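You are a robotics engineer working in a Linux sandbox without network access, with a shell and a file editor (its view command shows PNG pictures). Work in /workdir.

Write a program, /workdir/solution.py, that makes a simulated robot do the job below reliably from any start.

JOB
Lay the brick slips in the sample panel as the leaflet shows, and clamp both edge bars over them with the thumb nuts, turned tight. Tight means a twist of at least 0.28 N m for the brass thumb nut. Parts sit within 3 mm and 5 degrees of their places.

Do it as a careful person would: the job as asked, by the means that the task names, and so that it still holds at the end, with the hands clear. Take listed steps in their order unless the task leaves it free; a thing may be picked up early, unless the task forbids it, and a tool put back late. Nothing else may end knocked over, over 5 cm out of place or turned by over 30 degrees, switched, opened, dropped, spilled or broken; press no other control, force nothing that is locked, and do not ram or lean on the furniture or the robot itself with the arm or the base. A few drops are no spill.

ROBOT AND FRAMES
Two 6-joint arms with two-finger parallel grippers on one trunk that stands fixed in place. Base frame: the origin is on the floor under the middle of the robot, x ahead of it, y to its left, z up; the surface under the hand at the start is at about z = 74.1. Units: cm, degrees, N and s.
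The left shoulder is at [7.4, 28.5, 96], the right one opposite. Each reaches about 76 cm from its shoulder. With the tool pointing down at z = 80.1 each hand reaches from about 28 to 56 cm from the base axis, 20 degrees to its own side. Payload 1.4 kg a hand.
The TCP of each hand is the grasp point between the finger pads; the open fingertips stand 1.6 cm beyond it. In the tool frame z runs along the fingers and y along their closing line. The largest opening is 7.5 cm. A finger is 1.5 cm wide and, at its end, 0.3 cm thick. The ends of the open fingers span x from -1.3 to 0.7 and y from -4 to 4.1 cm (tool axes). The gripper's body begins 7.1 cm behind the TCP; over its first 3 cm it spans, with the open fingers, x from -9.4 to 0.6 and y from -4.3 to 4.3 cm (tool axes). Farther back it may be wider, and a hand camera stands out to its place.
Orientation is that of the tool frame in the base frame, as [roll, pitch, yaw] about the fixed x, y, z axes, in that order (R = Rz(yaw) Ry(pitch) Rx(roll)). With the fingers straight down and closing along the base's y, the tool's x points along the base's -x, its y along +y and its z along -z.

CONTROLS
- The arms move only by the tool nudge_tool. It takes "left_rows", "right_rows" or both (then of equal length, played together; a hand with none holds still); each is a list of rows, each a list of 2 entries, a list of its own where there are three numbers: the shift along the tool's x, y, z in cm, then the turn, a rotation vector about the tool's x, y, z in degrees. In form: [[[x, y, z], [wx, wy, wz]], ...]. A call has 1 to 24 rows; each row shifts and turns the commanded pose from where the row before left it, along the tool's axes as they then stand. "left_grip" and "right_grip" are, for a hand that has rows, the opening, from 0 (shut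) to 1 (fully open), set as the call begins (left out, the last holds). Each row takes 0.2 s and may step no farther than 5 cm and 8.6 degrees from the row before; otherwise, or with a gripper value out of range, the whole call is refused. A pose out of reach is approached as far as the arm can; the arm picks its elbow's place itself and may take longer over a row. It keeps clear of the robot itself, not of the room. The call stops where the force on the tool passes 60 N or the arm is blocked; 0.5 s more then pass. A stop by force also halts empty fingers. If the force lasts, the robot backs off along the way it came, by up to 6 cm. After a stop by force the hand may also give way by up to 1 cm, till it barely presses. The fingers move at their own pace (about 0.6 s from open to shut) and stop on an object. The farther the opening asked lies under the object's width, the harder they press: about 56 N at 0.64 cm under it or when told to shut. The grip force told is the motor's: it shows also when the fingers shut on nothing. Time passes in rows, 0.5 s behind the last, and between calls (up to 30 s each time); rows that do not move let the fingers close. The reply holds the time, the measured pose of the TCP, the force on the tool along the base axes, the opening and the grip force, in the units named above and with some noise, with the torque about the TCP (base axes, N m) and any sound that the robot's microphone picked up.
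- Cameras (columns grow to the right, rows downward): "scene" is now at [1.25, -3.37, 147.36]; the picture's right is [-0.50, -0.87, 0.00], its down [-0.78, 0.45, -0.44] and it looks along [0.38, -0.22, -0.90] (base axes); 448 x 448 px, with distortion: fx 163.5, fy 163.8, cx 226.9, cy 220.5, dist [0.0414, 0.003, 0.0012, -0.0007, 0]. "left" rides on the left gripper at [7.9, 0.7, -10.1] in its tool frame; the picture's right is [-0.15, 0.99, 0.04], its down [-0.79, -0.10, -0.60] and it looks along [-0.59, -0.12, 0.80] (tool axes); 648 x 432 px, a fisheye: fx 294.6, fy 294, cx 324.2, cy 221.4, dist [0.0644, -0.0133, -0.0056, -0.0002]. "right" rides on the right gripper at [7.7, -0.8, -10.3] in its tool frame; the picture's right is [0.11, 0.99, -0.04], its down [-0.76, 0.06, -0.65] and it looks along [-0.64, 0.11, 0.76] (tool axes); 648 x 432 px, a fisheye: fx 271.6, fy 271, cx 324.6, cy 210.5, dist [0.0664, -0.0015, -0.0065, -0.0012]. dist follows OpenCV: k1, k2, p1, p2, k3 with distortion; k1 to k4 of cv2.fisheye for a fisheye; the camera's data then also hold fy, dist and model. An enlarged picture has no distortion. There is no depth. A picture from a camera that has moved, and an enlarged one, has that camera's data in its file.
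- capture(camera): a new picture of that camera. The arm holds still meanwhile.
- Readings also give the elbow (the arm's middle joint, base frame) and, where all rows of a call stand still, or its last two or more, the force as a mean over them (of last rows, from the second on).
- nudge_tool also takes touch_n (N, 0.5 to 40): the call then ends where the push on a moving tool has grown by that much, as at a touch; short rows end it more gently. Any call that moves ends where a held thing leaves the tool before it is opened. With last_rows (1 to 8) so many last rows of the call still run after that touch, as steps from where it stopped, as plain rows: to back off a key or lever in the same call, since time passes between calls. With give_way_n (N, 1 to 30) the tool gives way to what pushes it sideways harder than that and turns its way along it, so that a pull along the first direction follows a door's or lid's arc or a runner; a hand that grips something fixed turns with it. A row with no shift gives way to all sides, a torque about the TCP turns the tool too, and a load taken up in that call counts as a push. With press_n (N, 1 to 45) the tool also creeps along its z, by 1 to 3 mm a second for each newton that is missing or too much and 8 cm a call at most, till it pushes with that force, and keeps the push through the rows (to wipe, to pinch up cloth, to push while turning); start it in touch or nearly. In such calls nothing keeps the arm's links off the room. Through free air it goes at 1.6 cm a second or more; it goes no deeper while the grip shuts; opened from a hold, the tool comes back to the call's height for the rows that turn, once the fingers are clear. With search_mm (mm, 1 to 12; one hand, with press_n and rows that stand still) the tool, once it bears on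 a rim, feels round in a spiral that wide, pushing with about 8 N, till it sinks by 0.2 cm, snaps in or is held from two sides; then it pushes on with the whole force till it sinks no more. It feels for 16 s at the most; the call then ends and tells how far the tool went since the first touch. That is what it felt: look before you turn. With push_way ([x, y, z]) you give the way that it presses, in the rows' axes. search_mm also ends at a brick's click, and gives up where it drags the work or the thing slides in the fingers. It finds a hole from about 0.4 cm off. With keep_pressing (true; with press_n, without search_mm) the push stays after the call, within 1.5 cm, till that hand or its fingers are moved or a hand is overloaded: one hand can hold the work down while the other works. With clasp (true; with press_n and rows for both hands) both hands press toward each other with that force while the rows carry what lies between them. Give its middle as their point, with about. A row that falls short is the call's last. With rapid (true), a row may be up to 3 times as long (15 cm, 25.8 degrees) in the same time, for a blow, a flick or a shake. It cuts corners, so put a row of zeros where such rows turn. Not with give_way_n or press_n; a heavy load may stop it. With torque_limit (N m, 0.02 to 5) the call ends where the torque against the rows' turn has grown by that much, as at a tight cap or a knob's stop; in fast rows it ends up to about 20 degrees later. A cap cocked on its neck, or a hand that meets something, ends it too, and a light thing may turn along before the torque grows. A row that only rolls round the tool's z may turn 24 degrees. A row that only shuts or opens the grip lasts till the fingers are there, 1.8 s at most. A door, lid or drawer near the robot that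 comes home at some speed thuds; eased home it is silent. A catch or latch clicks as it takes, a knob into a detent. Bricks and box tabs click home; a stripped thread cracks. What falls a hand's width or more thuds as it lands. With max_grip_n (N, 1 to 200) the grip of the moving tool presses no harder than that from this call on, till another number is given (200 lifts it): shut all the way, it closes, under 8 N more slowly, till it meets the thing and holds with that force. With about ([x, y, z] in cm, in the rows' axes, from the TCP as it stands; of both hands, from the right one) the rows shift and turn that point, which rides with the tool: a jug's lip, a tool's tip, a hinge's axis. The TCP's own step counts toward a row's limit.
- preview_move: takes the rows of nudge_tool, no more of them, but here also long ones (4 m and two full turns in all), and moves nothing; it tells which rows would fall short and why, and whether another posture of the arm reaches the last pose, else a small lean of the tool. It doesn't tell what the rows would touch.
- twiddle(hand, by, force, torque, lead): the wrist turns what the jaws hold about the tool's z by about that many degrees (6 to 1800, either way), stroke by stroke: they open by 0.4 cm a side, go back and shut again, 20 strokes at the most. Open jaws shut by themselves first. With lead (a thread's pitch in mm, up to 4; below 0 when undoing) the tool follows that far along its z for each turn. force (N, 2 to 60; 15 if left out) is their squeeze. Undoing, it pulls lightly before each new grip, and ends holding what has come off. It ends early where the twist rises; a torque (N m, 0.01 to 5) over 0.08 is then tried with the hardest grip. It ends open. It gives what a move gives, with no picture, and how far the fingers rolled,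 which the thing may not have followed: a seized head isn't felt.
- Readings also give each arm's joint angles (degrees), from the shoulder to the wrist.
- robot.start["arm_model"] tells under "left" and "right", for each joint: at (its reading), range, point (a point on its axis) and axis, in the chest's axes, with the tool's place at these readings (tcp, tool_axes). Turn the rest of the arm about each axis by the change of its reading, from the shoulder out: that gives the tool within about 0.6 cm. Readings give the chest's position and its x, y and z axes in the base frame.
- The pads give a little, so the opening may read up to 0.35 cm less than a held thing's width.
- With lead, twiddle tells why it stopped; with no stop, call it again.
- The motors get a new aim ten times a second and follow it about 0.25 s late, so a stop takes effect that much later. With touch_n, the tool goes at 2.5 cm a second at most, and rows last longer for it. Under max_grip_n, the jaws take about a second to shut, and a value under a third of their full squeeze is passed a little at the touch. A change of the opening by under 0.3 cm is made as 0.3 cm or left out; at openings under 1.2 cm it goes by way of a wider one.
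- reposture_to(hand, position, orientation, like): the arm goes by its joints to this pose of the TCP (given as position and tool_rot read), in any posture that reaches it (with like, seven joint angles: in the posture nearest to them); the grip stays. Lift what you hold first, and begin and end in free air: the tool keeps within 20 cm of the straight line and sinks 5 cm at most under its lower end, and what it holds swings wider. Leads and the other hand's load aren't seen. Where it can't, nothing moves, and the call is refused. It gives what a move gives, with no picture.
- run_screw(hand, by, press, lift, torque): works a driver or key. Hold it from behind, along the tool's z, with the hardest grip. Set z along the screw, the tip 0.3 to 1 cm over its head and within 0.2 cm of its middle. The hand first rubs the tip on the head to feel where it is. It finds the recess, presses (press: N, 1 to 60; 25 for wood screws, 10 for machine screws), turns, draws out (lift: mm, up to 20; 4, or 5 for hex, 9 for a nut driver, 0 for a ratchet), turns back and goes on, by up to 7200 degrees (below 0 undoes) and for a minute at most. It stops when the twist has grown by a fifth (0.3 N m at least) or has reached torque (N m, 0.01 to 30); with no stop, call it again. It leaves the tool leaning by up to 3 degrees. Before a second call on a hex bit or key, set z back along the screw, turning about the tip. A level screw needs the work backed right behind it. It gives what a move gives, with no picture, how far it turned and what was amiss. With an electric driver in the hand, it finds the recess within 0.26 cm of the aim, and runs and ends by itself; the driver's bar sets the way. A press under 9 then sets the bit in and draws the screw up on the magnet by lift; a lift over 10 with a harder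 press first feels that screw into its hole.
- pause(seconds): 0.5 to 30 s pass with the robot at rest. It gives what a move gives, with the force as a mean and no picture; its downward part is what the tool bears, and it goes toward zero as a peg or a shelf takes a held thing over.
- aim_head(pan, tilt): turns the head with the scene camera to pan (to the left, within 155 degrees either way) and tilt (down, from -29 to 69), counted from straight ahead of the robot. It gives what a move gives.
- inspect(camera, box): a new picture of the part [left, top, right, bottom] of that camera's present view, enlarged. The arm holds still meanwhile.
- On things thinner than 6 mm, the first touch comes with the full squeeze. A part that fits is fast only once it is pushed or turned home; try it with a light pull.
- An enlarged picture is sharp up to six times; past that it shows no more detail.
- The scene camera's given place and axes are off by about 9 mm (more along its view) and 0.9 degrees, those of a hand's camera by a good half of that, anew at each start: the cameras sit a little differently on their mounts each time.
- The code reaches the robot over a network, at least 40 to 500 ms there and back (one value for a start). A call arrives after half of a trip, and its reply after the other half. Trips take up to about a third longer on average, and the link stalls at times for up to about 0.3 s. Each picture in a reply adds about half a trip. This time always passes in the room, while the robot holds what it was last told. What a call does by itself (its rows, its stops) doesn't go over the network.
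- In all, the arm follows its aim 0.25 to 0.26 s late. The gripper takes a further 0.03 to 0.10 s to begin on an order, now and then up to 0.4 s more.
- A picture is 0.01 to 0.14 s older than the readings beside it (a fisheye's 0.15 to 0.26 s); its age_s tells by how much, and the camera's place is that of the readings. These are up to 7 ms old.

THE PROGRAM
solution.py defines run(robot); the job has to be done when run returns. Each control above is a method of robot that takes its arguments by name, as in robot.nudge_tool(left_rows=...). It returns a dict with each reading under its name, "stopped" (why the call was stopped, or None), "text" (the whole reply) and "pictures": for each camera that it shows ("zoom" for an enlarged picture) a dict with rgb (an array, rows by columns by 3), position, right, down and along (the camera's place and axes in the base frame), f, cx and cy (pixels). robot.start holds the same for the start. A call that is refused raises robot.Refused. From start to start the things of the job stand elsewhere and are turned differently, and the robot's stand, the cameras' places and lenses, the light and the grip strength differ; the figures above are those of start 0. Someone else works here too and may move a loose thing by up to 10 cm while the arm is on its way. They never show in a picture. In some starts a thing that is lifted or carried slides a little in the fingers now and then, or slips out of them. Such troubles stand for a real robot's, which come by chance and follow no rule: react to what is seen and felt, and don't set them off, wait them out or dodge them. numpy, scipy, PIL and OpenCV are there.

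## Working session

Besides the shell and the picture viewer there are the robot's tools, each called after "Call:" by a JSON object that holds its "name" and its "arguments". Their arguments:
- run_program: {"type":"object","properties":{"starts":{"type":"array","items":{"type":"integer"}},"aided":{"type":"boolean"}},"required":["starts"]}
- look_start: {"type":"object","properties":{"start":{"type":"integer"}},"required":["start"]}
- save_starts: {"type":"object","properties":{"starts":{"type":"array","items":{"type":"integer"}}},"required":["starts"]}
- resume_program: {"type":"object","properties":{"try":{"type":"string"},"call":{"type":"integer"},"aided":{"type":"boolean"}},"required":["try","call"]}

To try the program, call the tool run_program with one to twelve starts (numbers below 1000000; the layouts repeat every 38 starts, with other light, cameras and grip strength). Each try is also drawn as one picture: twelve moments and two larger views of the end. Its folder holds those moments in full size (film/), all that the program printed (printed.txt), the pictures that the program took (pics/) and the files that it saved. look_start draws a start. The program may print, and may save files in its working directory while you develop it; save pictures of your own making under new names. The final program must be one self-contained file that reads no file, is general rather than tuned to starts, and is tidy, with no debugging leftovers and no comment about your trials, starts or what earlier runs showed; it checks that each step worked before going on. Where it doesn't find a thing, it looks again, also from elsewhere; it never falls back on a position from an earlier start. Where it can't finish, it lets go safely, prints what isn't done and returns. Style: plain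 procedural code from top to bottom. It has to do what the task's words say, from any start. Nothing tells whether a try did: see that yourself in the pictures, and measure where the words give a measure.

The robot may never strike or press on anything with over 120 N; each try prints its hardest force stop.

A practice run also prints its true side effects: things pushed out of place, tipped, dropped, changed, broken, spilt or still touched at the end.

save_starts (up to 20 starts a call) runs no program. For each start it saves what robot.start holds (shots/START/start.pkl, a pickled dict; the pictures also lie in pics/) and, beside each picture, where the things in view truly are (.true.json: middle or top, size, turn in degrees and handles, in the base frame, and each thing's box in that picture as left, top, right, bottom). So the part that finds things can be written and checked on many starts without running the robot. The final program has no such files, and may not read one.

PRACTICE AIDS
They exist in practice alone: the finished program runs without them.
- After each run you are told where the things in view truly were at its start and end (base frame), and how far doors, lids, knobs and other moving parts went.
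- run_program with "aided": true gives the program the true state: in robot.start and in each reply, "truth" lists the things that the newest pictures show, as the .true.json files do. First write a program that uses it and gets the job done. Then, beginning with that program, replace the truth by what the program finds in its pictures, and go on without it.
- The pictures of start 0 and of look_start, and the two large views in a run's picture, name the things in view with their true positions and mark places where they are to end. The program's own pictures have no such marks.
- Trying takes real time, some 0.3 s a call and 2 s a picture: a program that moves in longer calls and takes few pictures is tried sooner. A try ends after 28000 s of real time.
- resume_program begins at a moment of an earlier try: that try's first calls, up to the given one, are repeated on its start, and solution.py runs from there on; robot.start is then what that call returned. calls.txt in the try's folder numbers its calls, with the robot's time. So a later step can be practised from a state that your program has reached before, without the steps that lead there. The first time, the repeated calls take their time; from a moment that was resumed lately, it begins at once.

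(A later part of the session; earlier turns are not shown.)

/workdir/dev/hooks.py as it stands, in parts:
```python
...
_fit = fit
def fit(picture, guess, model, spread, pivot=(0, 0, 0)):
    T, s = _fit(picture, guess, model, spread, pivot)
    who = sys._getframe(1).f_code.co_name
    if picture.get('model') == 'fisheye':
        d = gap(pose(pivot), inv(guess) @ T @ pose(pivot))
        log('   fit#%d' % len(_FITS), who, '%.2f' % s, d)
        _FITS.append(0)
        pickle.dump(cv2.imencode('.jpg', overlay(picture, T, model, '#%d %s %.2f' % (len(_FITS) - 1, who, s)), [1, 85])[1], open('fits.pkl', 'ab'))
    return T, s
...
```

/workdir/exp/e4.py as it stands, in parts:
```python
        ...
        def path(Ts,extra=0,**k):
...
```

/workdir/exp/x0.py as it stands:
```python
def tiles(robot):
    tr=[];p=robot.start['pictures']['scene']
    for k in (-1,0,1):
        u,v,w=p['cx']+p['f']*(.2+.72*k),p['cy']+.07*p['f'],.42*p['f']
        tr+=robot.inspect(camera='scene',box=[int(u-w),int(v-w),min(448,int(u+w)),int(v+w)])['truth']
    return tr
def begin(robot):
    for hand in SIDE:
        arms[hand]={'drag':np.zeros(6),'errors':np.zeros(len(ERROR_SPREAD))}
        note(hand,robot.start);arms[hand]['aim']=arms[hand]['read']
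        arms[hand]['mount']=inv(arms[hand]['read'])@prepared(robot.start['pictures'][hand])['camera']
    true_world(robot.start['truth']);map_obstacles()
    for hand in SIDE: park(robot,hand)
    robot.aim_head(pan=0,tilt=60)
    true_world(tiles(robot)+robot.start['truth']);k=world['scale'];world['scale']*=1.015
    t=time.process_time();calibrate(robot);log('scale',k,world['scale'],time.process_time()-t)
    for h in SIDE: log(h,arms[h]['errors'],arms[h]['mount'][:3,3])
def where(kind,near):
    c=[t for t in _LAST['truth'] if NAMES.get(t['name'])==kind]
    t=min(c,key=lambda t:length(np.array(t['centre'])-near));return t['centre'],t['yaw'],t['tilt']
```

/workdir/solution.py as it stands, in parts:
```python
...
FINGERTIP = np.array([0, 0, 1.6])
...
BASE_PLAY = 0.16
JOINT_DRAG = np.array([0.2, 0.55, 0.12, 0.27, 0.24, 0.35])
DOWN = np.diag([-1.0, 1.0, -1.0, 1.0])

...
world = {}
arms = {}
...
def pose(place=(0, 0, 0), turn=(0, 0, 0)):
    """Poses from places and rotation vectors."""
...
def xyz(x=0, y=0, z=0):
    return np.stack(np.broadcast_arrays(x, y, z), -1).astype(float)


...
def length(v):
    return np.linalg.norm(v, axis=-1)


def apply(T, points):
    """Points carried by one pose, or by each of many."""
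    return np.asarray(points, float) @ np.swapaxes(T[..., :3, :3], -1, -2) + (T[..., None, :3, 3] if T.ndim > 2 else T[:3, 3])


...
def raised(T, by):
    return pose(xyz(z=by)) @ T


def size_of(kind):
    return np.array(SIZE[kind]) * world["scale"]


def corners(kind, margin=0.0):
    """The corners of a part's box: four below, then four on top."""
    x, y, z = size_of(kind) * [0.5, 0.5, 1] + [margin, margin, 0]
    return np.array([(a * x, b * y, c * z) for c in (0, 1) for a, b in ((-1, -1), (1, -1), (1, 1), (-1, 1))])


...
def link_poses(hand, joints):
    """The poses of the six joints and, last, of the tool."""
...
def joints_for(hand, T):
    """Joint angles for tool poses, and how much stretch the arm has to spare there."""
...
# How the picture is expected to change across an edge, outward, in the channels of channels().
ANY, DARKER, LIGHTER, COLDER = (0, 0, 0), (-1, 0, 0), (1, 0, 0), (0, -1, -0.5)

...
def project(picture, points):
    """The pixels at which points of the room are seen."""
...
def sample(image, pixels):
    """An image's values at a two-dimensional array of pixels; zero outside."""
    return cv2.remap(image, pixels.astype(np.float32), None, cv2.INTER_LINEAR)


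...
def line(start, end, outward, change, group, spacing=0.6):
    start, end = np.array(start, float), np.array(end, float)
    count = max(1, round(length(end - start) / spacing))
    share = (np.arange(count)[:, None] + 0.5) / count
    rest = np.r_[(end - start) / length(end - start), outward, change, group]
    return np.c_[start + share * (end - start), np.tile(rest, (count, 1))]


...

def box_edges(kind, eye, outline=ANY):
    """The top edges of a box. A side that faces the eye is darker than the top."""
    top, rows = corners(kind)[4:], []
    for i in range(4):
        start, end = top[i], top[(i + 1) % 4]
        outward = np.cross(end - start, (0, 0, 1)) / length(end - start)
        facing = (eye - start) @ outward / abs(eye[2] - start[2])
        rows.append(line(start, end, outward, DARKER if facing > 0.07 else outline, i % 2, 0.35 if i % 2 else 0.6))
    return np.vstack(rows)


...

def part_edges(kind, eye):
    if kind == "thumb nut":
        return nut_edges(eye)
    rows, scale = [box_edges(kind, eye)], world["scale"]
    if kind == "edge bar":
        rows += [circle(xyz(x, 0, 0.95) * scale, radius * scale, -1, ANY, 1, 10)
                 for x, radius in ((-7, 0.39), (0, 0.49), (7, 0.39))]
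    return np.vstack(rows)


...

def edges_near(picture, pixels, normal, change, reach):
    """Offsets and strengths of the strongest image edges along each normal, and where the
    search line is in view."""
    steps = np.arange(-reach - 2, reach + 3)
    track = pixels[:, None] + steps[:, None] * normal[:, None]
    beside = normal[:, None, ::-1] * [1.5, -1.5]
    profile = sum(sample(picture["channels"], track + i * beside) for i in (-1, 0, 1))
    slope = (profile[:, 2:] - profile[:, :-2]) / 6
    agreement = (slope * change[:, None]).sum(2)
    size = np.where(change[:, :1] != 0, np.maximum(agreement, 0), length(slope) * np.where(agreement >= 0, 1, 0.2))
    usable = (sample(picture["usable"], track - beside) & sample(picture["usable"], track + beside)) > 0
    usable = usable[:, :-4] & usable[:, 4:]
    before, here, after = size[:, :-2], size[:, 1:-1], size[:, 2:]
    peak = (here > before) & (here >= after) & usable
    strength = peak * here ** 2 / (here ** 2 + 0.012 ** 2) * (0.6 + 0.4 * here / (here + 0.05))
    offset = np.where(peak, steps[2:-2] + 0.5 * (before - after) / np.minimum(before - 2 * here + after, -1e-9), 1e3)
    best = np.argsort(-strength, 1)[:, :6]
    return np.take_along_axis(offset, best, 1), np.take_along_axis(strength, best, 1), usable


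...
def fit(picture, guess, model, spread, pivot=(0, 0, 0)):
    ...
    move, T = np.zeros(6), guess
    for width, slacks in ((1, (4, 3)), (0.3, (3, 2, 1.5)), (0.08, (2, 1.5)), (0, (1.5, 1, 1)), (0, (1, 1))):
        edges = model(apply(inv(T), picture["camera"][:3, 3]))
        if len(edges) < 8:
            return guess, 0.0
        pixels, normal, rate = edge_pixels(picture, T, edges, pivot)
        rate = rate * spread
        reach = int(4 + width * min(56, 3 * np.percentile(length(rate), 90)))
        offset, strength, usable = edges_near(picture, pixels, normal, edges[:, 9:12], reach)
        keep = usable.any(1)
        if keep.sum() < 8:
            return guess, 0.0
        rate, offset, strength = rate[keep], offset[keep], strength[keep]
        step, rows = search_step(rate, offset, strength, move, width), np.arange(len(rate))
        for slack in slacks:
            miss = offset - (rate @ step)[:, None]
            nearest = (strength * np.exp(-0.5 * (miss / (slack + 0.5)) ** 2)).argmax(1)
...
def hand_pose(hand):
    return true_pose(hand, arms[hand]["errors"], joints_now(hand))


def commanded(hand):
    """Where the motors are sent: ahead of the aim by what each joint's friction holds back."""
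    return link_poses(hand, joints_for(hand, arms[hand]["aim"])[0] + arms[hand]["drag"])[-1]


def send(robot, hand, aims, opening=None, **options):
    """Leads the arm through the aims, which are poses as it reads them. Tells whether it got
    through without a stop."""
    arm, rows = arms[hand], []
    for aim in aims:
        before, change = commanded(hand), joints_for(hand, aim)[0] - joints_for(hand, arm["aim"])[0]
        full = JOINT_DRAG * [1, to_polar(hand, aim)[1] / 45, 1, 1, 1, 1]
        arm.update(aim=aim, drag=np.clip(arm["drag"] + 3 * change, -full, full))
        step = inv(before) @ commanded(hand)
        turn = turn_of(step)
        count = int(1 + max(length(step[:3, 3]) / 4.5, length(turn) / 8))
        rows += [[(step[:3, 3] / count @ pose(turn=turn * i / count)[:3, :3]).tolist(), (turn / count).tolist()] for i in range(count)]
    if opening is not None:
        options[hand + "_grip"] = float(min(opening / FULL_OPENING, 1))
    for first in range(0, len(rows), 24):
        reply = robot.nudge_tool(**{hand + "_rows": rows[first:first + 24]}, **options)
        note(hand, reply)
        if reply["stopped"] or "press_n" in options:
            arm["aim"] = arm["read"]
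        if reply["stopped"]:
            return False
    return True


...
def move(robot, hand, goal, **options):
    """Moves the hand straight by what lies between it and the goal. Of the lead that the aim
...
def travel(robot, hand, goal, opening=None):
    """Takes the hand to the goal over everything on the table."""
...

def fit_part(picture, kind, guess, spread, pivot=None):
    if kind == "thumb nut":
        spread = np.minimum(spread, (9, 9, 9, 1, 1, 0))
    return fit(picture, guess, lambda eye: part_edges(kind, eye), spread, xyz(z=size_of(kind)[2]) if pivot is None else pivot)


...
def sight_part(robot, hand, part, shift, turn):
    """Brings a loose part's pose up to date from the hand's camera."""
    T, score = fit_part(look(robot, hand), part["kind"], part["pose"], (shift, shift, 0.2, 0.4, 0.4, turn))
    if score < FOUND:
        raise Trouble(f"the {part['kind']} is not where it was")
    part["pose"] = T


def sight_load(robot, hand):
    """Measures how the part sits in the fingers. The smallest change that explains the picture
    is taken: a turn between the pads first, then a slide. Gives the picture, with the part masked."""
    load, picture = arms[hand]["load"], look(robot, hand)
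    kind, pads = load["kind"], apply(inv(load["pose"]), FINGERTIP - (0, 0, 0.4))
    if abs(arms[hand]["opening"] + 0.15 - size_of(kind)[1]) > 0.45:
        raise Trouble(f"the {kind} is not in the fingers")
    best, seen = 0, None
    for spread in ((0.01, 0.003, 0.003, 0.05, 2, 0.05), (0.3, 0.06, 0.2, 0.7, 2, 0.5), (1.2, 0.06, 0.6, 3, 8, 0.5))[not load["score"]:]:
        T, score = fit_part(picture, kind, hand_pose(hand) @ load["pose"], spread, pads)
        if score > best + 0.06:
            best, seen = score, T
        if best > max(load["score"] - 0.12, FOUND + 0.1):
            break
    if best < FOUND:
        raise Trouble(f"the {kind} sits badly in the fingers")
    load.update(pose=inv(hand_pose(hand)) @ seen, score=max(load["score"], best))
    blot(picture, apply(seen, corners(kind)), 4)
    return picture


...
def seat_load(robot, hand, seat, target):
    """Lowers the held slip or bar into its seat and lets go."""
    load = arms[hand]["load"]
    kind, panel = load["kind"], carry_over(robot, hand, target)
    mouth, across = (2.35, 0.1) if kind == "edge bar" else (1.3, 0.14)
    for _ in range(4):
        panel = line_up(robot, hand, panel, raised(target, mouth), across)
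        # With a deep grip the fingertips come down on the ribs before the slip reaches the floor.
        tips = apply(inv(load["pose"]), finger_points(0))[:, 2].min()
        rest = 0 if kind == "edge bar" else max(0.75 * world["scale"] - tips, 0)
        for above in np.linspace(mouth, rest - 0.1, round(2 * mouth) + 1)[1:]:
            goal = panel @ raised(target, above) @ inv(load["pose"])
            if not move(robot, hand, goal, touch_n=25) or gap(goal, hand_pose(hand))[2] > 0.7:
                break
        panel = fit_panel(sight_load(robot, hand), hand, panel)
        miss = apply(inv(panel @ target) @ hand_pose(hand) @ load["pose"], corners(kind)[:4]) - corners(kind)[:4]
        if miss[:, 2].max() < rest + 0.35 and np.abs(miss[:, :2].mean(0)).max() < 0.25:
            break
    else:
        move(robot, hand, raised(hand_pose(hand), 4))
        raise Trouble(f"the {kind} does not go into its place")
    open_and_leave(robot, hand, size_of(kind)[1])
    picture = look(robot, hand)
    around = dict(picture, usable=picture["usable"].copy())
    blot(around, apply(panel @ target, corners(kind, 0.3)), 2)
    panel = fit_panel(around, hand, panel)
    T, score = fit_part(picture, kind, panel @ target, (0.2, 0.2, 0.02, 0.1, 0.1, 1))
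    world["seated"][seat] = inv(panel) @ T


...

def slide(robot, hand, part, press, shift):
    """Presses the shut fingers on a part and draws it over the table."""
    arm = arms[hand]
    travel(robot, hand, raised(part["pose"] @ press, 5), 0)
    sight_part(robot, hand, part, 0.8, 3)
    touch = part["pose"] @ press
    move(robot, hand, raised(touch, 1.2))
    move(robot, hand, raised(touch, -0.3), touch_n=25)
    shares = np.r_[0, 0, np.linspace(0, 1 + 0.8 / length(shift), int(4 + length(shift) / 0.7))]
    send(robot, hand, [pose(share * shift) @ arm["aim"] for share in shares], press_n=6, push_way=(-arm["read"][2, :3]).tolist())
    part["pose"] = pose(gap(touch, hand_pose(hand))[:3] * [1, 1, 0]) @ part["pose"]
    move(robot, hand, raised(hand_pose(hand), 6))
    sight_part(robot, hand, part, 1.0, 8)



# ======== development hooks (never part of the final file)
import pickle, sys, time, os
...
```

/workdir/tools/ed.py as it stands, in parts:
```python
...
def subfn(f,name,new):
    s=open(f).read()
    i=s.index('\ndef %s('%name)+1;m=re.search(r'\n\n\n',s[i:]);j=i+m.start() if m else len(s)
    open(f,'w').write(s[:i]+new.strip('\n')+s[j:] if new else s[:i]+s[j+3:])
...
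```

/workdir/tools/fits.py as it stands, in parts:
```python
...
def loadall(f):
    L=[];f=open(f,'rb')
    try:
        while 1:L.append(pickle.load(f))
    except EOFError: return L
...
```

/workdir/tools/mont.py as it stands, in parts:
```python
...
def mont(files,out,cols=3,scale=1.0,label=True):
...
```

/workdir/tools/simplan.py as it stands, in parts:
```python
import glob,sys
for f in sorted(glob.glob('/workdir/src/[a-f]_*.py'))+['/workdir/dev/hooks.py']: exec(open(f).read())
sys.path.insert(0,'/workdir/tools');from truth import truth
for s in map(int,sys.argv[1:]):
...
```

View /tmp/a.png

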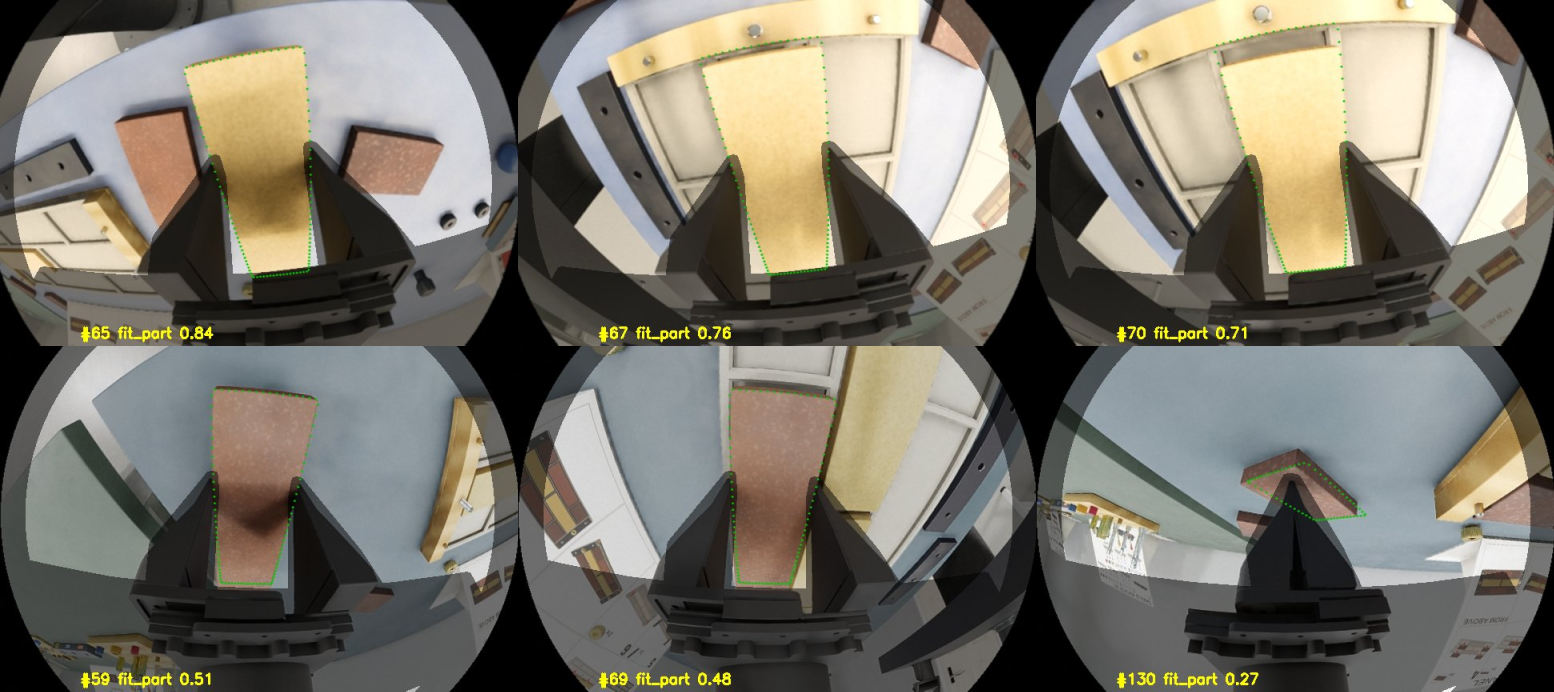

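```bash
cd /workdir && cat > /tmp/e.py <<'EOF'
import sys;sys.path.insert(0,'/workdir/tools');from ed import *
sub(A,'JOINT_DRAG = np.array([0.2, 0.55, 0.12, 0.27, 0.24, 0.35])\n','JOINT_DRAG = np.array([0.18, 0.52, 0.1, 0.23, 0.21, 0.33])\nJOINT_GIVE = np.degrees(1 / np.array([80, 80, 80, 10, 10, 10]))  # degrees for each N m\n')
subfn(E,'commanded','''
def commanded(hand):
    """Where the motors are sent: beyond the aim by what friction holds each joint back, and by
    what it gives under the force that the fingertips are to push with."""
    arm = arms[hand]
    joints = joints_for(hand, arm["aim"])[0]
    tips = (link_poses(hand, joints + np.eye(7, 6))[-1] @ pose(FINGERTIP))[:, :3, 3]
    torques = (tips[:6] - tips[6]) @ arm["push"] / np.radians(100)
    return link_poses(hand, joints + arm["drag"] + JOINT_GIVE * torques)[-1]
''')
sub(E,'def send(robot, hand, aims, opening=None, **options):','def send(robot, hand, aims, opening=None, push=(0, 0, 0), **options):')
sub(E,'''        arm.update(aim=aim, drag=np.clip(arm["drag"] + 3 * change, -full, full))
''','''        arm.update(aim=aim, drag=np.clip(arm["drag"] + 3 * change, -full, full), push=np.clip(push, arm["push"] - 2, arm["push"] + 2))
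''')
sub(E,'''        if reply["stopped"] or "press_n" in options:
            arm["aim"] = arm["read"]
        if reply["stopped"]:
''','''        if reply["stopped"]:
            arm["aim"] = arm["read"]
''')
subfn(F,'slide','''
def slide(robot, hand, part, press, shift):
    """Presses the shut fingers on a part and draws it over the table."""
    arm = arms[hand]
    travel(robot, hand, raised(part["pose"] @ press, 5), 0)
    sight_part(robot, hand, part, 0.8, 3)
    touch = part["pose"] @ press
    move(robot, hand, raised(touch, 1.2))
    move(robot, hand, raised(touch, -0.2), touch_n=25)
    send(robot, hand, [arm["aim"]] * 4, push=xyz(z=-7))
    shares = np.linspace(0, 1, int(4 + length(shift) / 0.7))
    send(robot, hand, [pose(share * shift) @ arm["aim"] for share in shares], push=xyz(z=-7) + 4 * shift / length(shift))
    send(robot, hand, [arm["aim"]] * 4)
    part["pose"] = pose(apply(hand_pose(hand) - touch, FINGERTIP) * [1, 1, 0]) @ part["pose"]
    move(robot, hand, raised(hand_pose(hand), 6))
    sight_part(robot, hand, part, 1.0, 8)
''')
sub('/workdir/exp/x0.py',"{'drag':","{'push':np.zeros(3),'drag':")
# vision
sub(B,'ANY, DARKER, LIGHTER, COLDER = (0, 0, 0), (-1, 0, 0), (1, 0, 0), (0, -1, -0.5)','ANY, DARKER, SHADED, LIGHTER, COLDER = (0, 0, 0), (-1, 0, 0), (-1, 0.5, 0), (1, 0, 0), (0, -1, -0.5)')
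subfn(B,'box_edges','''
def box_edges(kind, eye, outline=ANY, with_foot=False):
    """The top edges of a box. A side that faces the eye shows in shade, and may show its foot."""
    box, rows = corners(kind), []
    for i in range(4):
        start, end, spacing = box[4 + i], box[4 + (i + 1) % 4], 0.35 if i % 2 else 0.6
        outward = np.cross(end - start, (0, 0, 1)) / length(end - start)
        facing = (eye - start) @ outward / abs(eye[2] - start[2])
        rows.append(line(start, end, outward, SHADED if facing > 0.07 else outline, i % 2, spacing))
        if with_foot and facing > 0.07:
            rows.append(line(box[i], box[(i + 1) % 4], outward, ANY, i % 2, 2 * spacing))
    return np.vstack(rows)
''')
sub(B,'def part_edges(kind, eye):','def part_edges(kind, eye, loose):')
sub(B,'[box_edges(kind, eye)], world["scale"]','[box_edges(kind, eye, ANY, loose)], world["scale"]')
sub(B,'def edges_near(picture, pixels, normal, change, reach):','def edges_near(picture, pixels, normal, change, reach, tint):')
sub(B,'''    offset = np.where(peak, steps''','''    if tint is not None:
        strength *= 0.1 + 0.9 / (1 + (length(profile[:, :-4, 1:] / 3 - tint) / 0.2) ** 6)
    offset = np.where(peak, steps''')
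sub(B,'def fit(picture, guess, model, spread, pivot=(0, 0, 0)):','def fit(picture, guess, model, spread, pivot=(0, 0, 0), tint=None):')
sub(B,'edges[:, 9:12], reach)','edges[:, 9:12], reach, tint)')
subfn(F,'fit_part','''
def top_colour(picture, kind, T):
    """The median of the channels over a part's top."""
    face = corners(kind)[6] * xyz(*np.meshgrid(np.linspace(-0.9, 0.9, 15), np.linspace(-0.8, 0.8, 7)), 1)
    pixels = project(picture, apply(T, face))
    seen = sample(picture["channels"], pixels)[sample(picture["usable"], pixels) > 0]
    return np.median(seen, 0) if len(seen) else np.zeros(3)


def fit_part(picture, kind, guess, spread, pivot=None, loose=True):
    tint = top_colour(picture, kind, guess)[1:]
    if kind == "thumb nut":
        tint, spread = None, np.minimum(spread, (9, 9, 9, 1, 1, 0))
    pivot = xyz(z=size_of(kind)[2]) if pivot is None else pivot
    return fit(picture, guess, lambda eye: part_edges(kind, eye, loose), spread, pivot, tint)
''')
sub(F,'(0.2, 0.2, 0.02, 0.1, 0.1, 1))','(0.2, 0.2, 0.02, 0.1, 0.1, 1), loose=False)')
sub(F,'(0.3, 0.06, 0.2, 0.7, 2, 0.5), (1.2, 0.06, 0.6, 3, 8, 0.5)','(0.25, 0.12, 0.15, 0.7, 2, 0.5), (1.2, 0.15, 0.5, 2, 8, 0.6)')
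H='/workdir/dev/hooks.py'
sub(H,'''def fit(picture, guess, model, spread, pivot=(0, 0, 0)):
    T, s = _fit(picture, guess, model, spread, pivot)
    who = sys._getframe(1).f_code.co_name
''','''def fit(picture, guess, model, spread, pivot=(0, 0, 0), tint=None):
    T, s = _fit(picture, guess, model, spread, pivot, tint)
    who = sys._getframe(1).f_code.co_name; loc = sys._getframe(1).f_locals
    if picture.get('model') == 'fisheye':
        meta = {k: v for k, v in picture.items() if k not in ('rgb', 'channels', 'usable')}
        pickle.dump(dict(i=len(_FITS), who=who, up=sys._getframe(2).f_code.co_name, meta=meta, key=picture['rgb'][100:300:20, 200:400:20].tobytes(), usable=cv2.imencode('.png', picture['usable'])[1],
                         guess=guess, spread=spread, pivot=pivot, T=T, s=s, kind=loc.get('kind'), loose=loc.get('loose'), scale=world['scale'], seated=dict(world['seated'])), open('cases.pkl', 'ab'))
''')
EOF
python3 /tmp/e.py && cat src/[a-f]_*.py dev/hooks.py exp/x0.py exp/x2.py > solution.py && python3 -c "import solution"; rm -f out.txt; df -h /workdir | tail -1; du -sh runs
```

```text
/dev/vda        252G  2.7G   79G   4% /
1.2G	runs
```

Call:
{"name": "run_program", "arguments": {"starts": [3,0], "aided": true}}

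```text
start 3: the program ran to its end; ended at 556 s after 306 calls; force stops 0; side effects: none; picture: runs/025_start3/film.png
truly, at the start (base frame, cm): sample panel middle [38.4, -14.8, 75.8], turned -95.0 degrees; yellow brick slip middle [33.3, 24.9, 74.4], turned -7.0 degrees; yellow brick slip middle [28.5, -45.0, 74.4], turned 8.0 degrees; red brick slip middle [34.3, 15.9, 74.4], turned -12.0 degrees; red brick slip middle [29.4, -61.2, 74.4], turned 142.0 degrees; brown half slip middle [57.2, 7.5, 74.4], turned -113.0 degrees; brown half slip middle [34.4, 36.2, 74.4], turned -109.0 degrees; brown half slip middle [59.3, -42.6, 74.4], turned 7.0 degrees; brown half slip middle [52.2, -57.6, 74.4], turned -150.0 degrees; edge bar middle [24.8, -1.5, 74.1], turned -5.0 degrees; edge bar middle [21.9, -25.5, 74.1], turned -5.0 degrees; brass thumb nut middle [52.1, 17.8, 74.4], turned -47.0 degrees; brass thumb nut middle [36.4, -50.8, 74.4], turned 133.0 degrees; leaflet middle [68.6, -17.3, 86.3], turned -95.0 degrees; fence nut middle [46.3, 46.8, 74.3], turned -141.0 degrees
truly, at the end (base frame, cm): sample panel middle [38.4, -14.8, 75.8], turned -95.0 degrees; yellow brick slip middle [39.2, -4.3, 75.6], turned -94.0 degrees; yellow brick slip middle [37.6, -25.2, 75.6], turned 85.0 degrees; red brick slip middle [31.6, -14.2, 75.6], turned -95.0 degrees; red brick slip middle [45.2, -15.3, 75.6], turned -95.0 degrees; brown half slip middle [46.5, 0.4, 75.6], turned 86.0 degrees; brown half slip middle [32.7, 1.4, 75.6], turned 85.0 degrees; brown half slip middle [30.2, -30.0, 75.6], turned 85.0 degrees; brown half slip middle [43.9, -31.0, 75.6], turned -95.0 degrees; edge bar middle [36.6, -36.6, 76.9], turned -95.0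 degrees; edge bar middle [21.4, -27.1, 74.1], turned -4.0 degrees; brass thumb nut middle [52.1, 17.8, 74.4], turned -47.0 degrees; brass thumb nut middle [36.4, -50.8, 74.4], turned 133.0 degrees; cross screwdriver middle [38.7, 62.4, 75.1], turned 82.0 degrees

start 0: the program ran to its end; ended at 646 s after 399 calls; force stops 0; side effects: none; picture: runs/025_start0/film.png
truly, at the start (base frame, cm): sample panel middle [38.7, -32.9, 76.2], turned -103.0 degrees; yellow brick slip middle [39.0, 1.1, 74.8], turned -132.0 degrees; yellow brick slip middle [29.7, -61.9, 74.8], turned -6.0 degrees; red brick slip middle [41.2, 16.2, 74.8], turned 177.0 degrees; red brick slip middle [25.8, -73.3, 74.8], turned 147.0 degrees; brown half slip middle [52.3, -0.8, 74.8], turned 161.0 degrees; brown half slip middle [55.7, 10.6, 74.8], turned 46.0 degrees; brown half slip middle [54.4, -76.7, 74.8], turned -28.0 degrees; brown half slip middle [50.4, -65.8, 74.8], turned -140.0 degrees; edge bar middle [24.2, -14.0, 74.6], turned -14.0 degrees; edge bar middle [23.4, -35.7, 74.6], turned -15.0 degrees; brass thumb nut middle [53.1, -49.5, 74.8], turned 83.0 degrees; brass thumb nut middle [56.9, -16.5, 74.8], turned 111.0 degrees; fence nut middle [48.9, 30.4, 74.9], turned -96.0 degrees; cross screwdriver middle [36.0, 39.8, 75.6], turned 55.0 degrees
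truly, at the end (base frame, cm): sample panel middle [38.7, -32.9, 76.2], turned -103.0 degrees; yellow brick slip middle [40.9, -23.4, 76.0], turned -103.0 degrees; yellow brick slip middle [36.5, -42.6, 76.0], turned -102.0 degrees; red brick slip middle [32.4, -31.6, 76.0], turned 78.0 degrees; red brick slip middle [44.9, -34.4, 76.0], turned -103.0 degrees; brown half slip middle [35.6, -17.2, 76.0], turned 78.0 degrees; brown half slip middle [41.7, -48.8, 76.0], turned 77.0 degrees; brown half slip middle [48.2, -20.3, 76.3], turned 78.0 degrees; brown half slip middle [29.1, -46.0, 76.0], turned -103.0 degrees; edge bar middle [34.2, -52.8, 77.2], turned -103.0 degrees; edge bar middle [43.2, -13.0, 77.2], turned -103.0 degrees; brass thumb nut middle [60.9, -54.5, 74.8], turned 83.0 degrees; brass thumb nut middle [56.9, -16.5, 74.8], turned 111.0 degrees; leaflet middle [69.4, -28.6, 86.9], turned -102.0 degrees; cross screwdriver middle [36.0, 39.8, 75.6], turned 55.0 degrees
```

```bash
cd /workdir && for s in 3 0; do grep -E "PLAN sl|SEATED|lined|TROUBLE|END|STOP|SOUND" runs/025_start$s/out.txt | cut -c1-150; echo; done
```

```text
[65 t144]   lined 5 [-0.01  0.    0.08 -0.06  0.15  0.02] true [0.03 0.02 0.09 0.  ]
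[72 t152] SEATED right 1 16 [-0.07  0.08 -0.01  0.01  0.03 -0.06] true [-0.08  0.11  0.09  0.  ]
[90 t187]   lined 5 [ 0.04  0.04 -0.28 -0.05 -0.01  0.23] true [ 0.07 -0.01 -0.21  0.  ]
[97 t195] SEATED left 0 14 [-0.09 -0.12  0.01  0.   -0.11 -0.06] true [-0.01 -0.22  0.09  0.  ]
[118 t235]   lined 7 [ 0.13 -0.01 -0.19 -0.24 -0.3  -0.07] true [ 0.1  -0.07 -0.01  1.  ]
[125 t243] SEATED right 3 18 [-0.13 -0.06 -0.01  0.   -0.06  0.45] true [-0.09 -0.09  0.09  0.  ]
[141 t279]   lined 2 [-0.03 -0.01 -0.11 -0.13  0.02  0.01] true [-0.1  -0.03  0.09  0.  ]
[148 t287] SEATED left 2 12 [-0.04  0.11 -0.   -0.    0.07  0.12] true [-0.01  0.08  0.09  0.  ]
[165 t316]   lined 4 [-0.02  0.13 -0.15  0.36  0.43  0.05] true [0.01 0.   0.19 0.  ]
[172 t324] SEATED left 4 14 [ 0.07 -0.1   0.   -0.   -0.01  0.06] true [ 0.13 -0.19  0.09  0.  ]
[189 t361]   lined 2 [-0.1   0.1   0.05  0.15  0.25  0.11] true [0.07 0.3  0.39 1.  ]
[196 t369] SEATED right 7 13 [-0.06 -0.12  0.    0.01  0.07  0.04] true [-0.11 -0.01  0.09  0.  ]
[210 t391]   lined 2 [-0.01  0.01 -0.06  0.07 -0.24  0.26] true [0.19 0.07 0.09 1.  ]
[217 t399] SEATED right 6 12 [ 0.11  0.06  0.02 -0.    0.01  0.03] true [0.09 0.06 0.09 0.  ]
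[261 t477]   lined 14 [-0.09 -0.03  0.2   0.03  0.19  0.28] true [-0.08 -0.16  0.29  1.  ]
[268 t486] SEATED left 5 24 [-0.09 -0.14  0.02 -0.01 -0.07  0.41] true [-0.08 -0.16  0.09  0.  ]
[288 t529]   lined 4 [-0.01 -0.04 -0.17 -0.3   0.07 -0.02] true [ 0.04  0.01 -0.04  1.  ]
[297 t539] SEATED right 9 17 [ 0.    0.09  0.01  0.02 -0.    0.07] true [0.03 0.11 0.11 0.  ]
[297 t539] PLAN slide 5.103107382913151 right [ 1.25 11.93  0.  ] 0.49915575981140137
[306 t555] END the edge bar is not where it was

[55 t113]   lined 5 [ 0.08 -0.11  0.05 -0.16  0.11  0.02] true [0.   0.02 0.11 0.  ]
[64 t121]   lined 5 [ 0.05 -0.1  -0.1  -0.43 -0.05 -0.1 ] true [0.   0.02 0.01 1.  ]
[71 t129] SEATED right 1 26 [ 0.07 -0.05 -0.01 -0.    0.01  0.2 ] true [0.1  0.04 0.11 0.  ]
[89 t156]   lined 7 [-0.1   0.01 -0.08  0.09  0.33  0.01] true [-0.   -0.02  0.01  0.  ]
[96 t164] SEATED right 0 17 [ 0.03 -0.01 -0.01  0.01  0.01  0.02] true [ 0.12 -0.09  0.11  0.  ]
[114 t192]   lined 5 [ 0.06 -0.06 -0.16  0.03 -0.71 -0.06] true [ 0.07 -0.09 -0.09  0.  ]
[121 t200] SEATED right 3 14 [-0.03 -0.11 -0.01 -0.   -0.09 -0.09] true [-0.03 -0.11  0.11  0.  ]
[154 t274]   lined 2 [-0.07  0.05  0.18 -0.23  0.27 -0.21] true [0.05 0.01 0.31 1.  ]
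[164 t284]   lined 6 [-0.04  0.02  0.07  0.05 -0.03  0.02] true [0.15 0.04 0.21 0.  ]
[171 t292] SEATED right 2 22 [ 0.02 -0.01 -0.02 -0.   -0.06  0.47] true [0.15 0.04 0.11 0.  ]
[199 t338]   lined 12 [-0.02  0.06  0.24  0.25  0.25 -0.03] true [-0.39  0.09  0.61  2.  ]
[206 t346] SEATED left 4 22 [-0.18 -0.06  0.01 -0.    0.01  0.1 ] true [-0.15 -0.06  0.41  4.  ]
[242 t422]   lined 4 [-0.03  0.03  0.27  0.32  0.03  0.1 ] true [0.03 0.13 0.41 1.  ]
[249 t430] SEATED right 7 16 [-0.09  0.03  0.03  0.   -0.06  0.2 ] true [0.05 0.03 0.11 0.  ]
[249 t430] PLAN slide 2.625540823596399 right [-10.94   1.15   0.  ] 1.1148030757904053
[275 t474]   lined 4 [-0.04 -0.05 -0.04 -0.05  0.24  0.03] true [0.06 0.04 0.11 1.  ]
[282 t482] SEATED right 6 15 [ 0.03  0.08  0.01  0.   -0.01  0.4 ] true [0.16 0.06 0.11 0.  ]
[282 t482] PLAN slide 5.037391044392331 right [-9.71  7.05  0.  ] 0.7294466495513916
[311 t530]   lined 8 [-0.06 -0.07 -0.15 -0.15  0.05  0.04] true [ 0.26 -0.07  0.21  1.  ]
[318 t538] SEATED right 5 18 [ 0.52  0.14  0.02 -0.    0.1   0.61] true [ 0.35 -0.04  0.41  4.  ]
[347 t576]   lined 18 [ 0.07  0.04 -0.03  0.04  0.09 -0.3 ] true [ 0.13  0.14 -0.04  1.  ]
[356 t586] SEATED right 9 30 [-0.1   0.05  0.    0.04 -0.    0.05] true [-0.06  0.09  0.11  0.  ]
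[370 t609]   lined 2 [-0.03  0.05  0.34  1.47 -0.23  0.19] true [0.14 0.03 0.26 1.  ]
[385 t624]   lined 9 [-0.04  0.02 -0.05 -1.52 -0.03 -0.09] true [ 0.23  0.05 -0.14  1.  ]
[394 t634] SEATED right 8 30 [-0.09 -0.05 -0.    0.   -0.    0.01] true [ 0.06 -0.09  0.11  0.  ]
[399 t646] TROUBLE in pick_up the thumb nut is not where it was
[399 t646] END the thumb nut is not where it was
```

```bash
cd /workdir && cat > tools/lg.sh <<'EOF'
#!/bin/bash
awk -F'[][ ]' -v a=$2 -v b=$3 '$2>=a && $2<=b' /workdir/runs/$1/out.txt | cut -c1-${4:-135}
EOF
chmod +x tools/lg.sh; tools/lg.sh 025_start0 178 206 | grep -v move; tools/lg.sh 025_start0 298 318| grep -v move; tools/lg.sh 025_start3 297 306
```

```text
[178 t312]    fit#117 fit_part 0.71 [ 0.07  0.02  0.04 -0.06  0.13 -0.03]
[181 t316]   settle True 2 [-0.23  0.01  0.12 -0.01  0.33  0.44]
[184 t320]    fit#118 fit_part 0.69 [-0.32  0.19 -0.14 -0.1   1.39  0.4 ]
[184 t320] PICKED left half slip 11 vs plan [-0.21  0.18  0.14 -0.09  1.18  1.01] open 5.43 5.501747357925388
[186 t325]    fit#119 fit_part 0.65 [ 0.    0.   -0.   -0.   -0.27 -0.01]
[186 t325]    fit#120 fit_panel 0.70 [ 0.11 -0.   -0.04 -0.09  0.09 -0.13]
[187 t326]   settle True 1 [-0.11 -0.05 -0.48 -0.27 -0.07  0.31]
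[189 t328]    fit#121 fit_part 0.69 [ 0.    0.   -0.   -0.01 -0.01 -0.  ]
[189 t328]    fit#122 fit_panel 0.66 [ 0.06  0.08  0.14  0.08 -0.13  0.12]
[193 t333]   settle False 4 [-0.02 -0.02  0.51 -0.08  0.12  0.08]
[194 t333]    fit#123 fit_part 0.60 [ 0.    0.   -0.   -0.   -0.16  0.  ]
[194 t333]    fit#124 fit_panel 0.68 [-0.13 -0.04 -0.04 -0.03  0.2   0.02]
[198 t338]   settle True 4 [-0.01 -0.01 -0.16 -0.11  0.25  0.16]
[199 t338]    fit#125 fit_part 0.72 [ 0.    0.   -0.   -0.01 -0.08 -0.  ]
[199 t338]    fit#126 fit_panel 0.63 [-0.   -0.05 -0.09 -0.03 -0.   -0.13]
[199 t338]   lined 12 [-0.02  0.06  0.24  0.25  0.25 -0.03] true [-0.39  0.09  0.61  2.  ]
[203 t342]    fit#127 fit_part 0.59 [-0.    0.    0.   -0.    0.19  0.  ]
[203 t342]    fit#128 fit_part 0.60 [ 0.05 -0.    0.04 -0.31  0.09  0.16]
[203 t342]    fit#129 fit_part 0.60 [ 0.43 -0.18  0.29 -0.12 -0.87 -0.27]
[203 t342]    fit#130 fit_panel 0.66 [-0.05 -0.01 -0.   -0.11  0.07  0.1 ]
[206 t346]    fit#131 fit_panel 0.67 [ 0.09  0.11  0.13 -0.1  -0.16 -0.2 ]
[206 t346]    fit#132 fit_part 0.56 [ 0.18  0.06  0.01  0.   -0.01  0.1 ]
[206 t346] SEATED left 4 22 [-0.18 -0.06  0.01 -0.    0.01  0.1 ] true [-0.15 -0.06  0.41  4.  ]
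[206 t346] PLAN half slip [55.7 10.6] 5.339176191808705 left 9.999999999999975 None [35.  0.]
[300 t516]    fit#174 fit_part 0.71 [ 0.42  0.13 -0.15 -0.2  -1.1  -0.38]
[300 t516] PICKED right half slip 8 vs plan [ 0.54  0.12  0.35 -0.28 -1.62 -0.4 ] open 5.45 5.501747357925388
[302 t522]    fit#175 fit_part 0.69 [-0.    0.   -0.   -0.   -0.02 -0.  ]
[302 t522]    fit#176 fit_panel 0.66 [-0.01  0.   -0.   -0.4   0.26  0.08]
[303 t523]   settle True 1 [ 0.17  0.02  0.11  0.27  0.03 -0.32]
[305 t524]    fit#177 fit_part 0.63 [-0.    0.   -0.   -0.    0.01 -0.  ]
[305 t524]    fit#178 fit_panel 0.57 [-0.17 -0.05  0.02  0.14 -0.07  0.12]
[308 t528]   settle True 3 [ 0.1  -0.06  0.11  0.08 -0.07 -0.37]
[309 t528]    fit#179 fit_part 0.72 [-0.    0.   -0.   -0.    0.02 -0.  ]
[309 t528]    fit#180 fit_panel 0.59 [ 0.    0.05  0.07  0.18 -0.04  0.06]
[310 t530]   settle True 1 [ 0.05 -0.08  0.2  -0.09 -0.22  0.05]
[311 t530]    fit#181 fit_part 0.66 [-0.    0.   -0.   -0.    0.01 -0.  ]
[311 t530]    fit#182 fit_panel 0.61 [-0.01 -0.01 -0.05 -0.08 -0.02 -0.1 ]
[311 t530]   lined 8 [-0.06 -0.07 -0.15 -0.15  0.05  0.04] true [ 0.26 -0.07  0.21  1.  ]
[315 t534]    fit#183 fit_part 0.51 [-0.01  0.   -0.   -0.   -0.15  0.  ]
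[315 t534]    fit#184 fit_part 0.76 [-0.14  0.02  0.08 -0.32  0.3  -0.22]
[315 t534]    fit#185 fit_panel 0.65 [ 0.08 -0.02 -0.   -0.06  0.13 -0.01]
[318 t538]    fit#186 fit_panel 0.57 [ 0.07  0.04  0.05 -0.1   0.13  0.06]
[318 t538]    fit#187 fit_part 0.41 [-0.52 -0.14  0.02  0.   -0.1   0.61]
[318 t538] SEATED right 5 18 [ 0.52  0.14  0.02 -0.    0.1   0.61] true [ 0.35 -0.04  0.41  4.  ]
[318 t538] PLAN edge bar [ 24.2 -14. ] -2.874810916303613 right 0.0 9 [20.46  0.  ]
[297 t539]    fit#184 fit_panel 0.68 [-0.01 -0.01 -0.01 -0.32  0.31  0.22]
[297 t539]    fit#185 fit_part 0.68 [ 0.09 -0.    0.01 -0.   -0.02  0.07]
[297 t539] SEATED right 9 17 [ 0.    0.09  0.01  0.02 -0.    0.07] true [0.03 0.11 0.11 0.  ]
[297 t539] PLAN edge bar [ 21.9 -25.5] inf left 20.00000000000001 8 [-21.85   0.  ]
[297 t539] PLAN slide 5.103107382913151 right [ 1.25 11.93  0.  ] 0.49915575981140137
[299 t544]    fit#186 fit_part 0.72 [ 0.12 -0.11 -0.21 -0.1  -0.16 -0.25]
[300 t546]   move [-0.22  0.11 -0.05  0.05  0.27  0.31] lead [-0.16  0.09 -0.02] [-0.8, -0.3, 3.4]
[301 t548]   move [ 0.05  0.07 -0.19  0.29 -0.05 -0.09] lead [-0.09  0.14 -0.19] [0.3, -1.0, 6.7]
[305 t555]   move [ 1.84 12.9  -1.2   2.41  0.26 -0.97] lead [ 2.47 14.05 -1.69] [1.5, 2.8, -3.0]
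[306 t555]    fit#187 fit_part 0.22 [ 0.83  1.61 -0.   -0.15  0.02  4.97]
[306 t555] END the edge bar is not where it was
```

```bash
cd /workdir && python3 - <<'EOF'
import sys,cv2;sys.path.insert(0,'tools');from fits import *
B=loadall('runs/025_start0/fits.pkl')
mont([cv2.resize(cv2.imdecode(B[i],1)[30:330,170:470],None,fx=1.7,fy=1.7,interpolation=cv2.INTER_CUBIC) for i in (117,118,125,173,174,181)],'/tmp/a.png',3,1)
EOF
```

```text
(no output)
```

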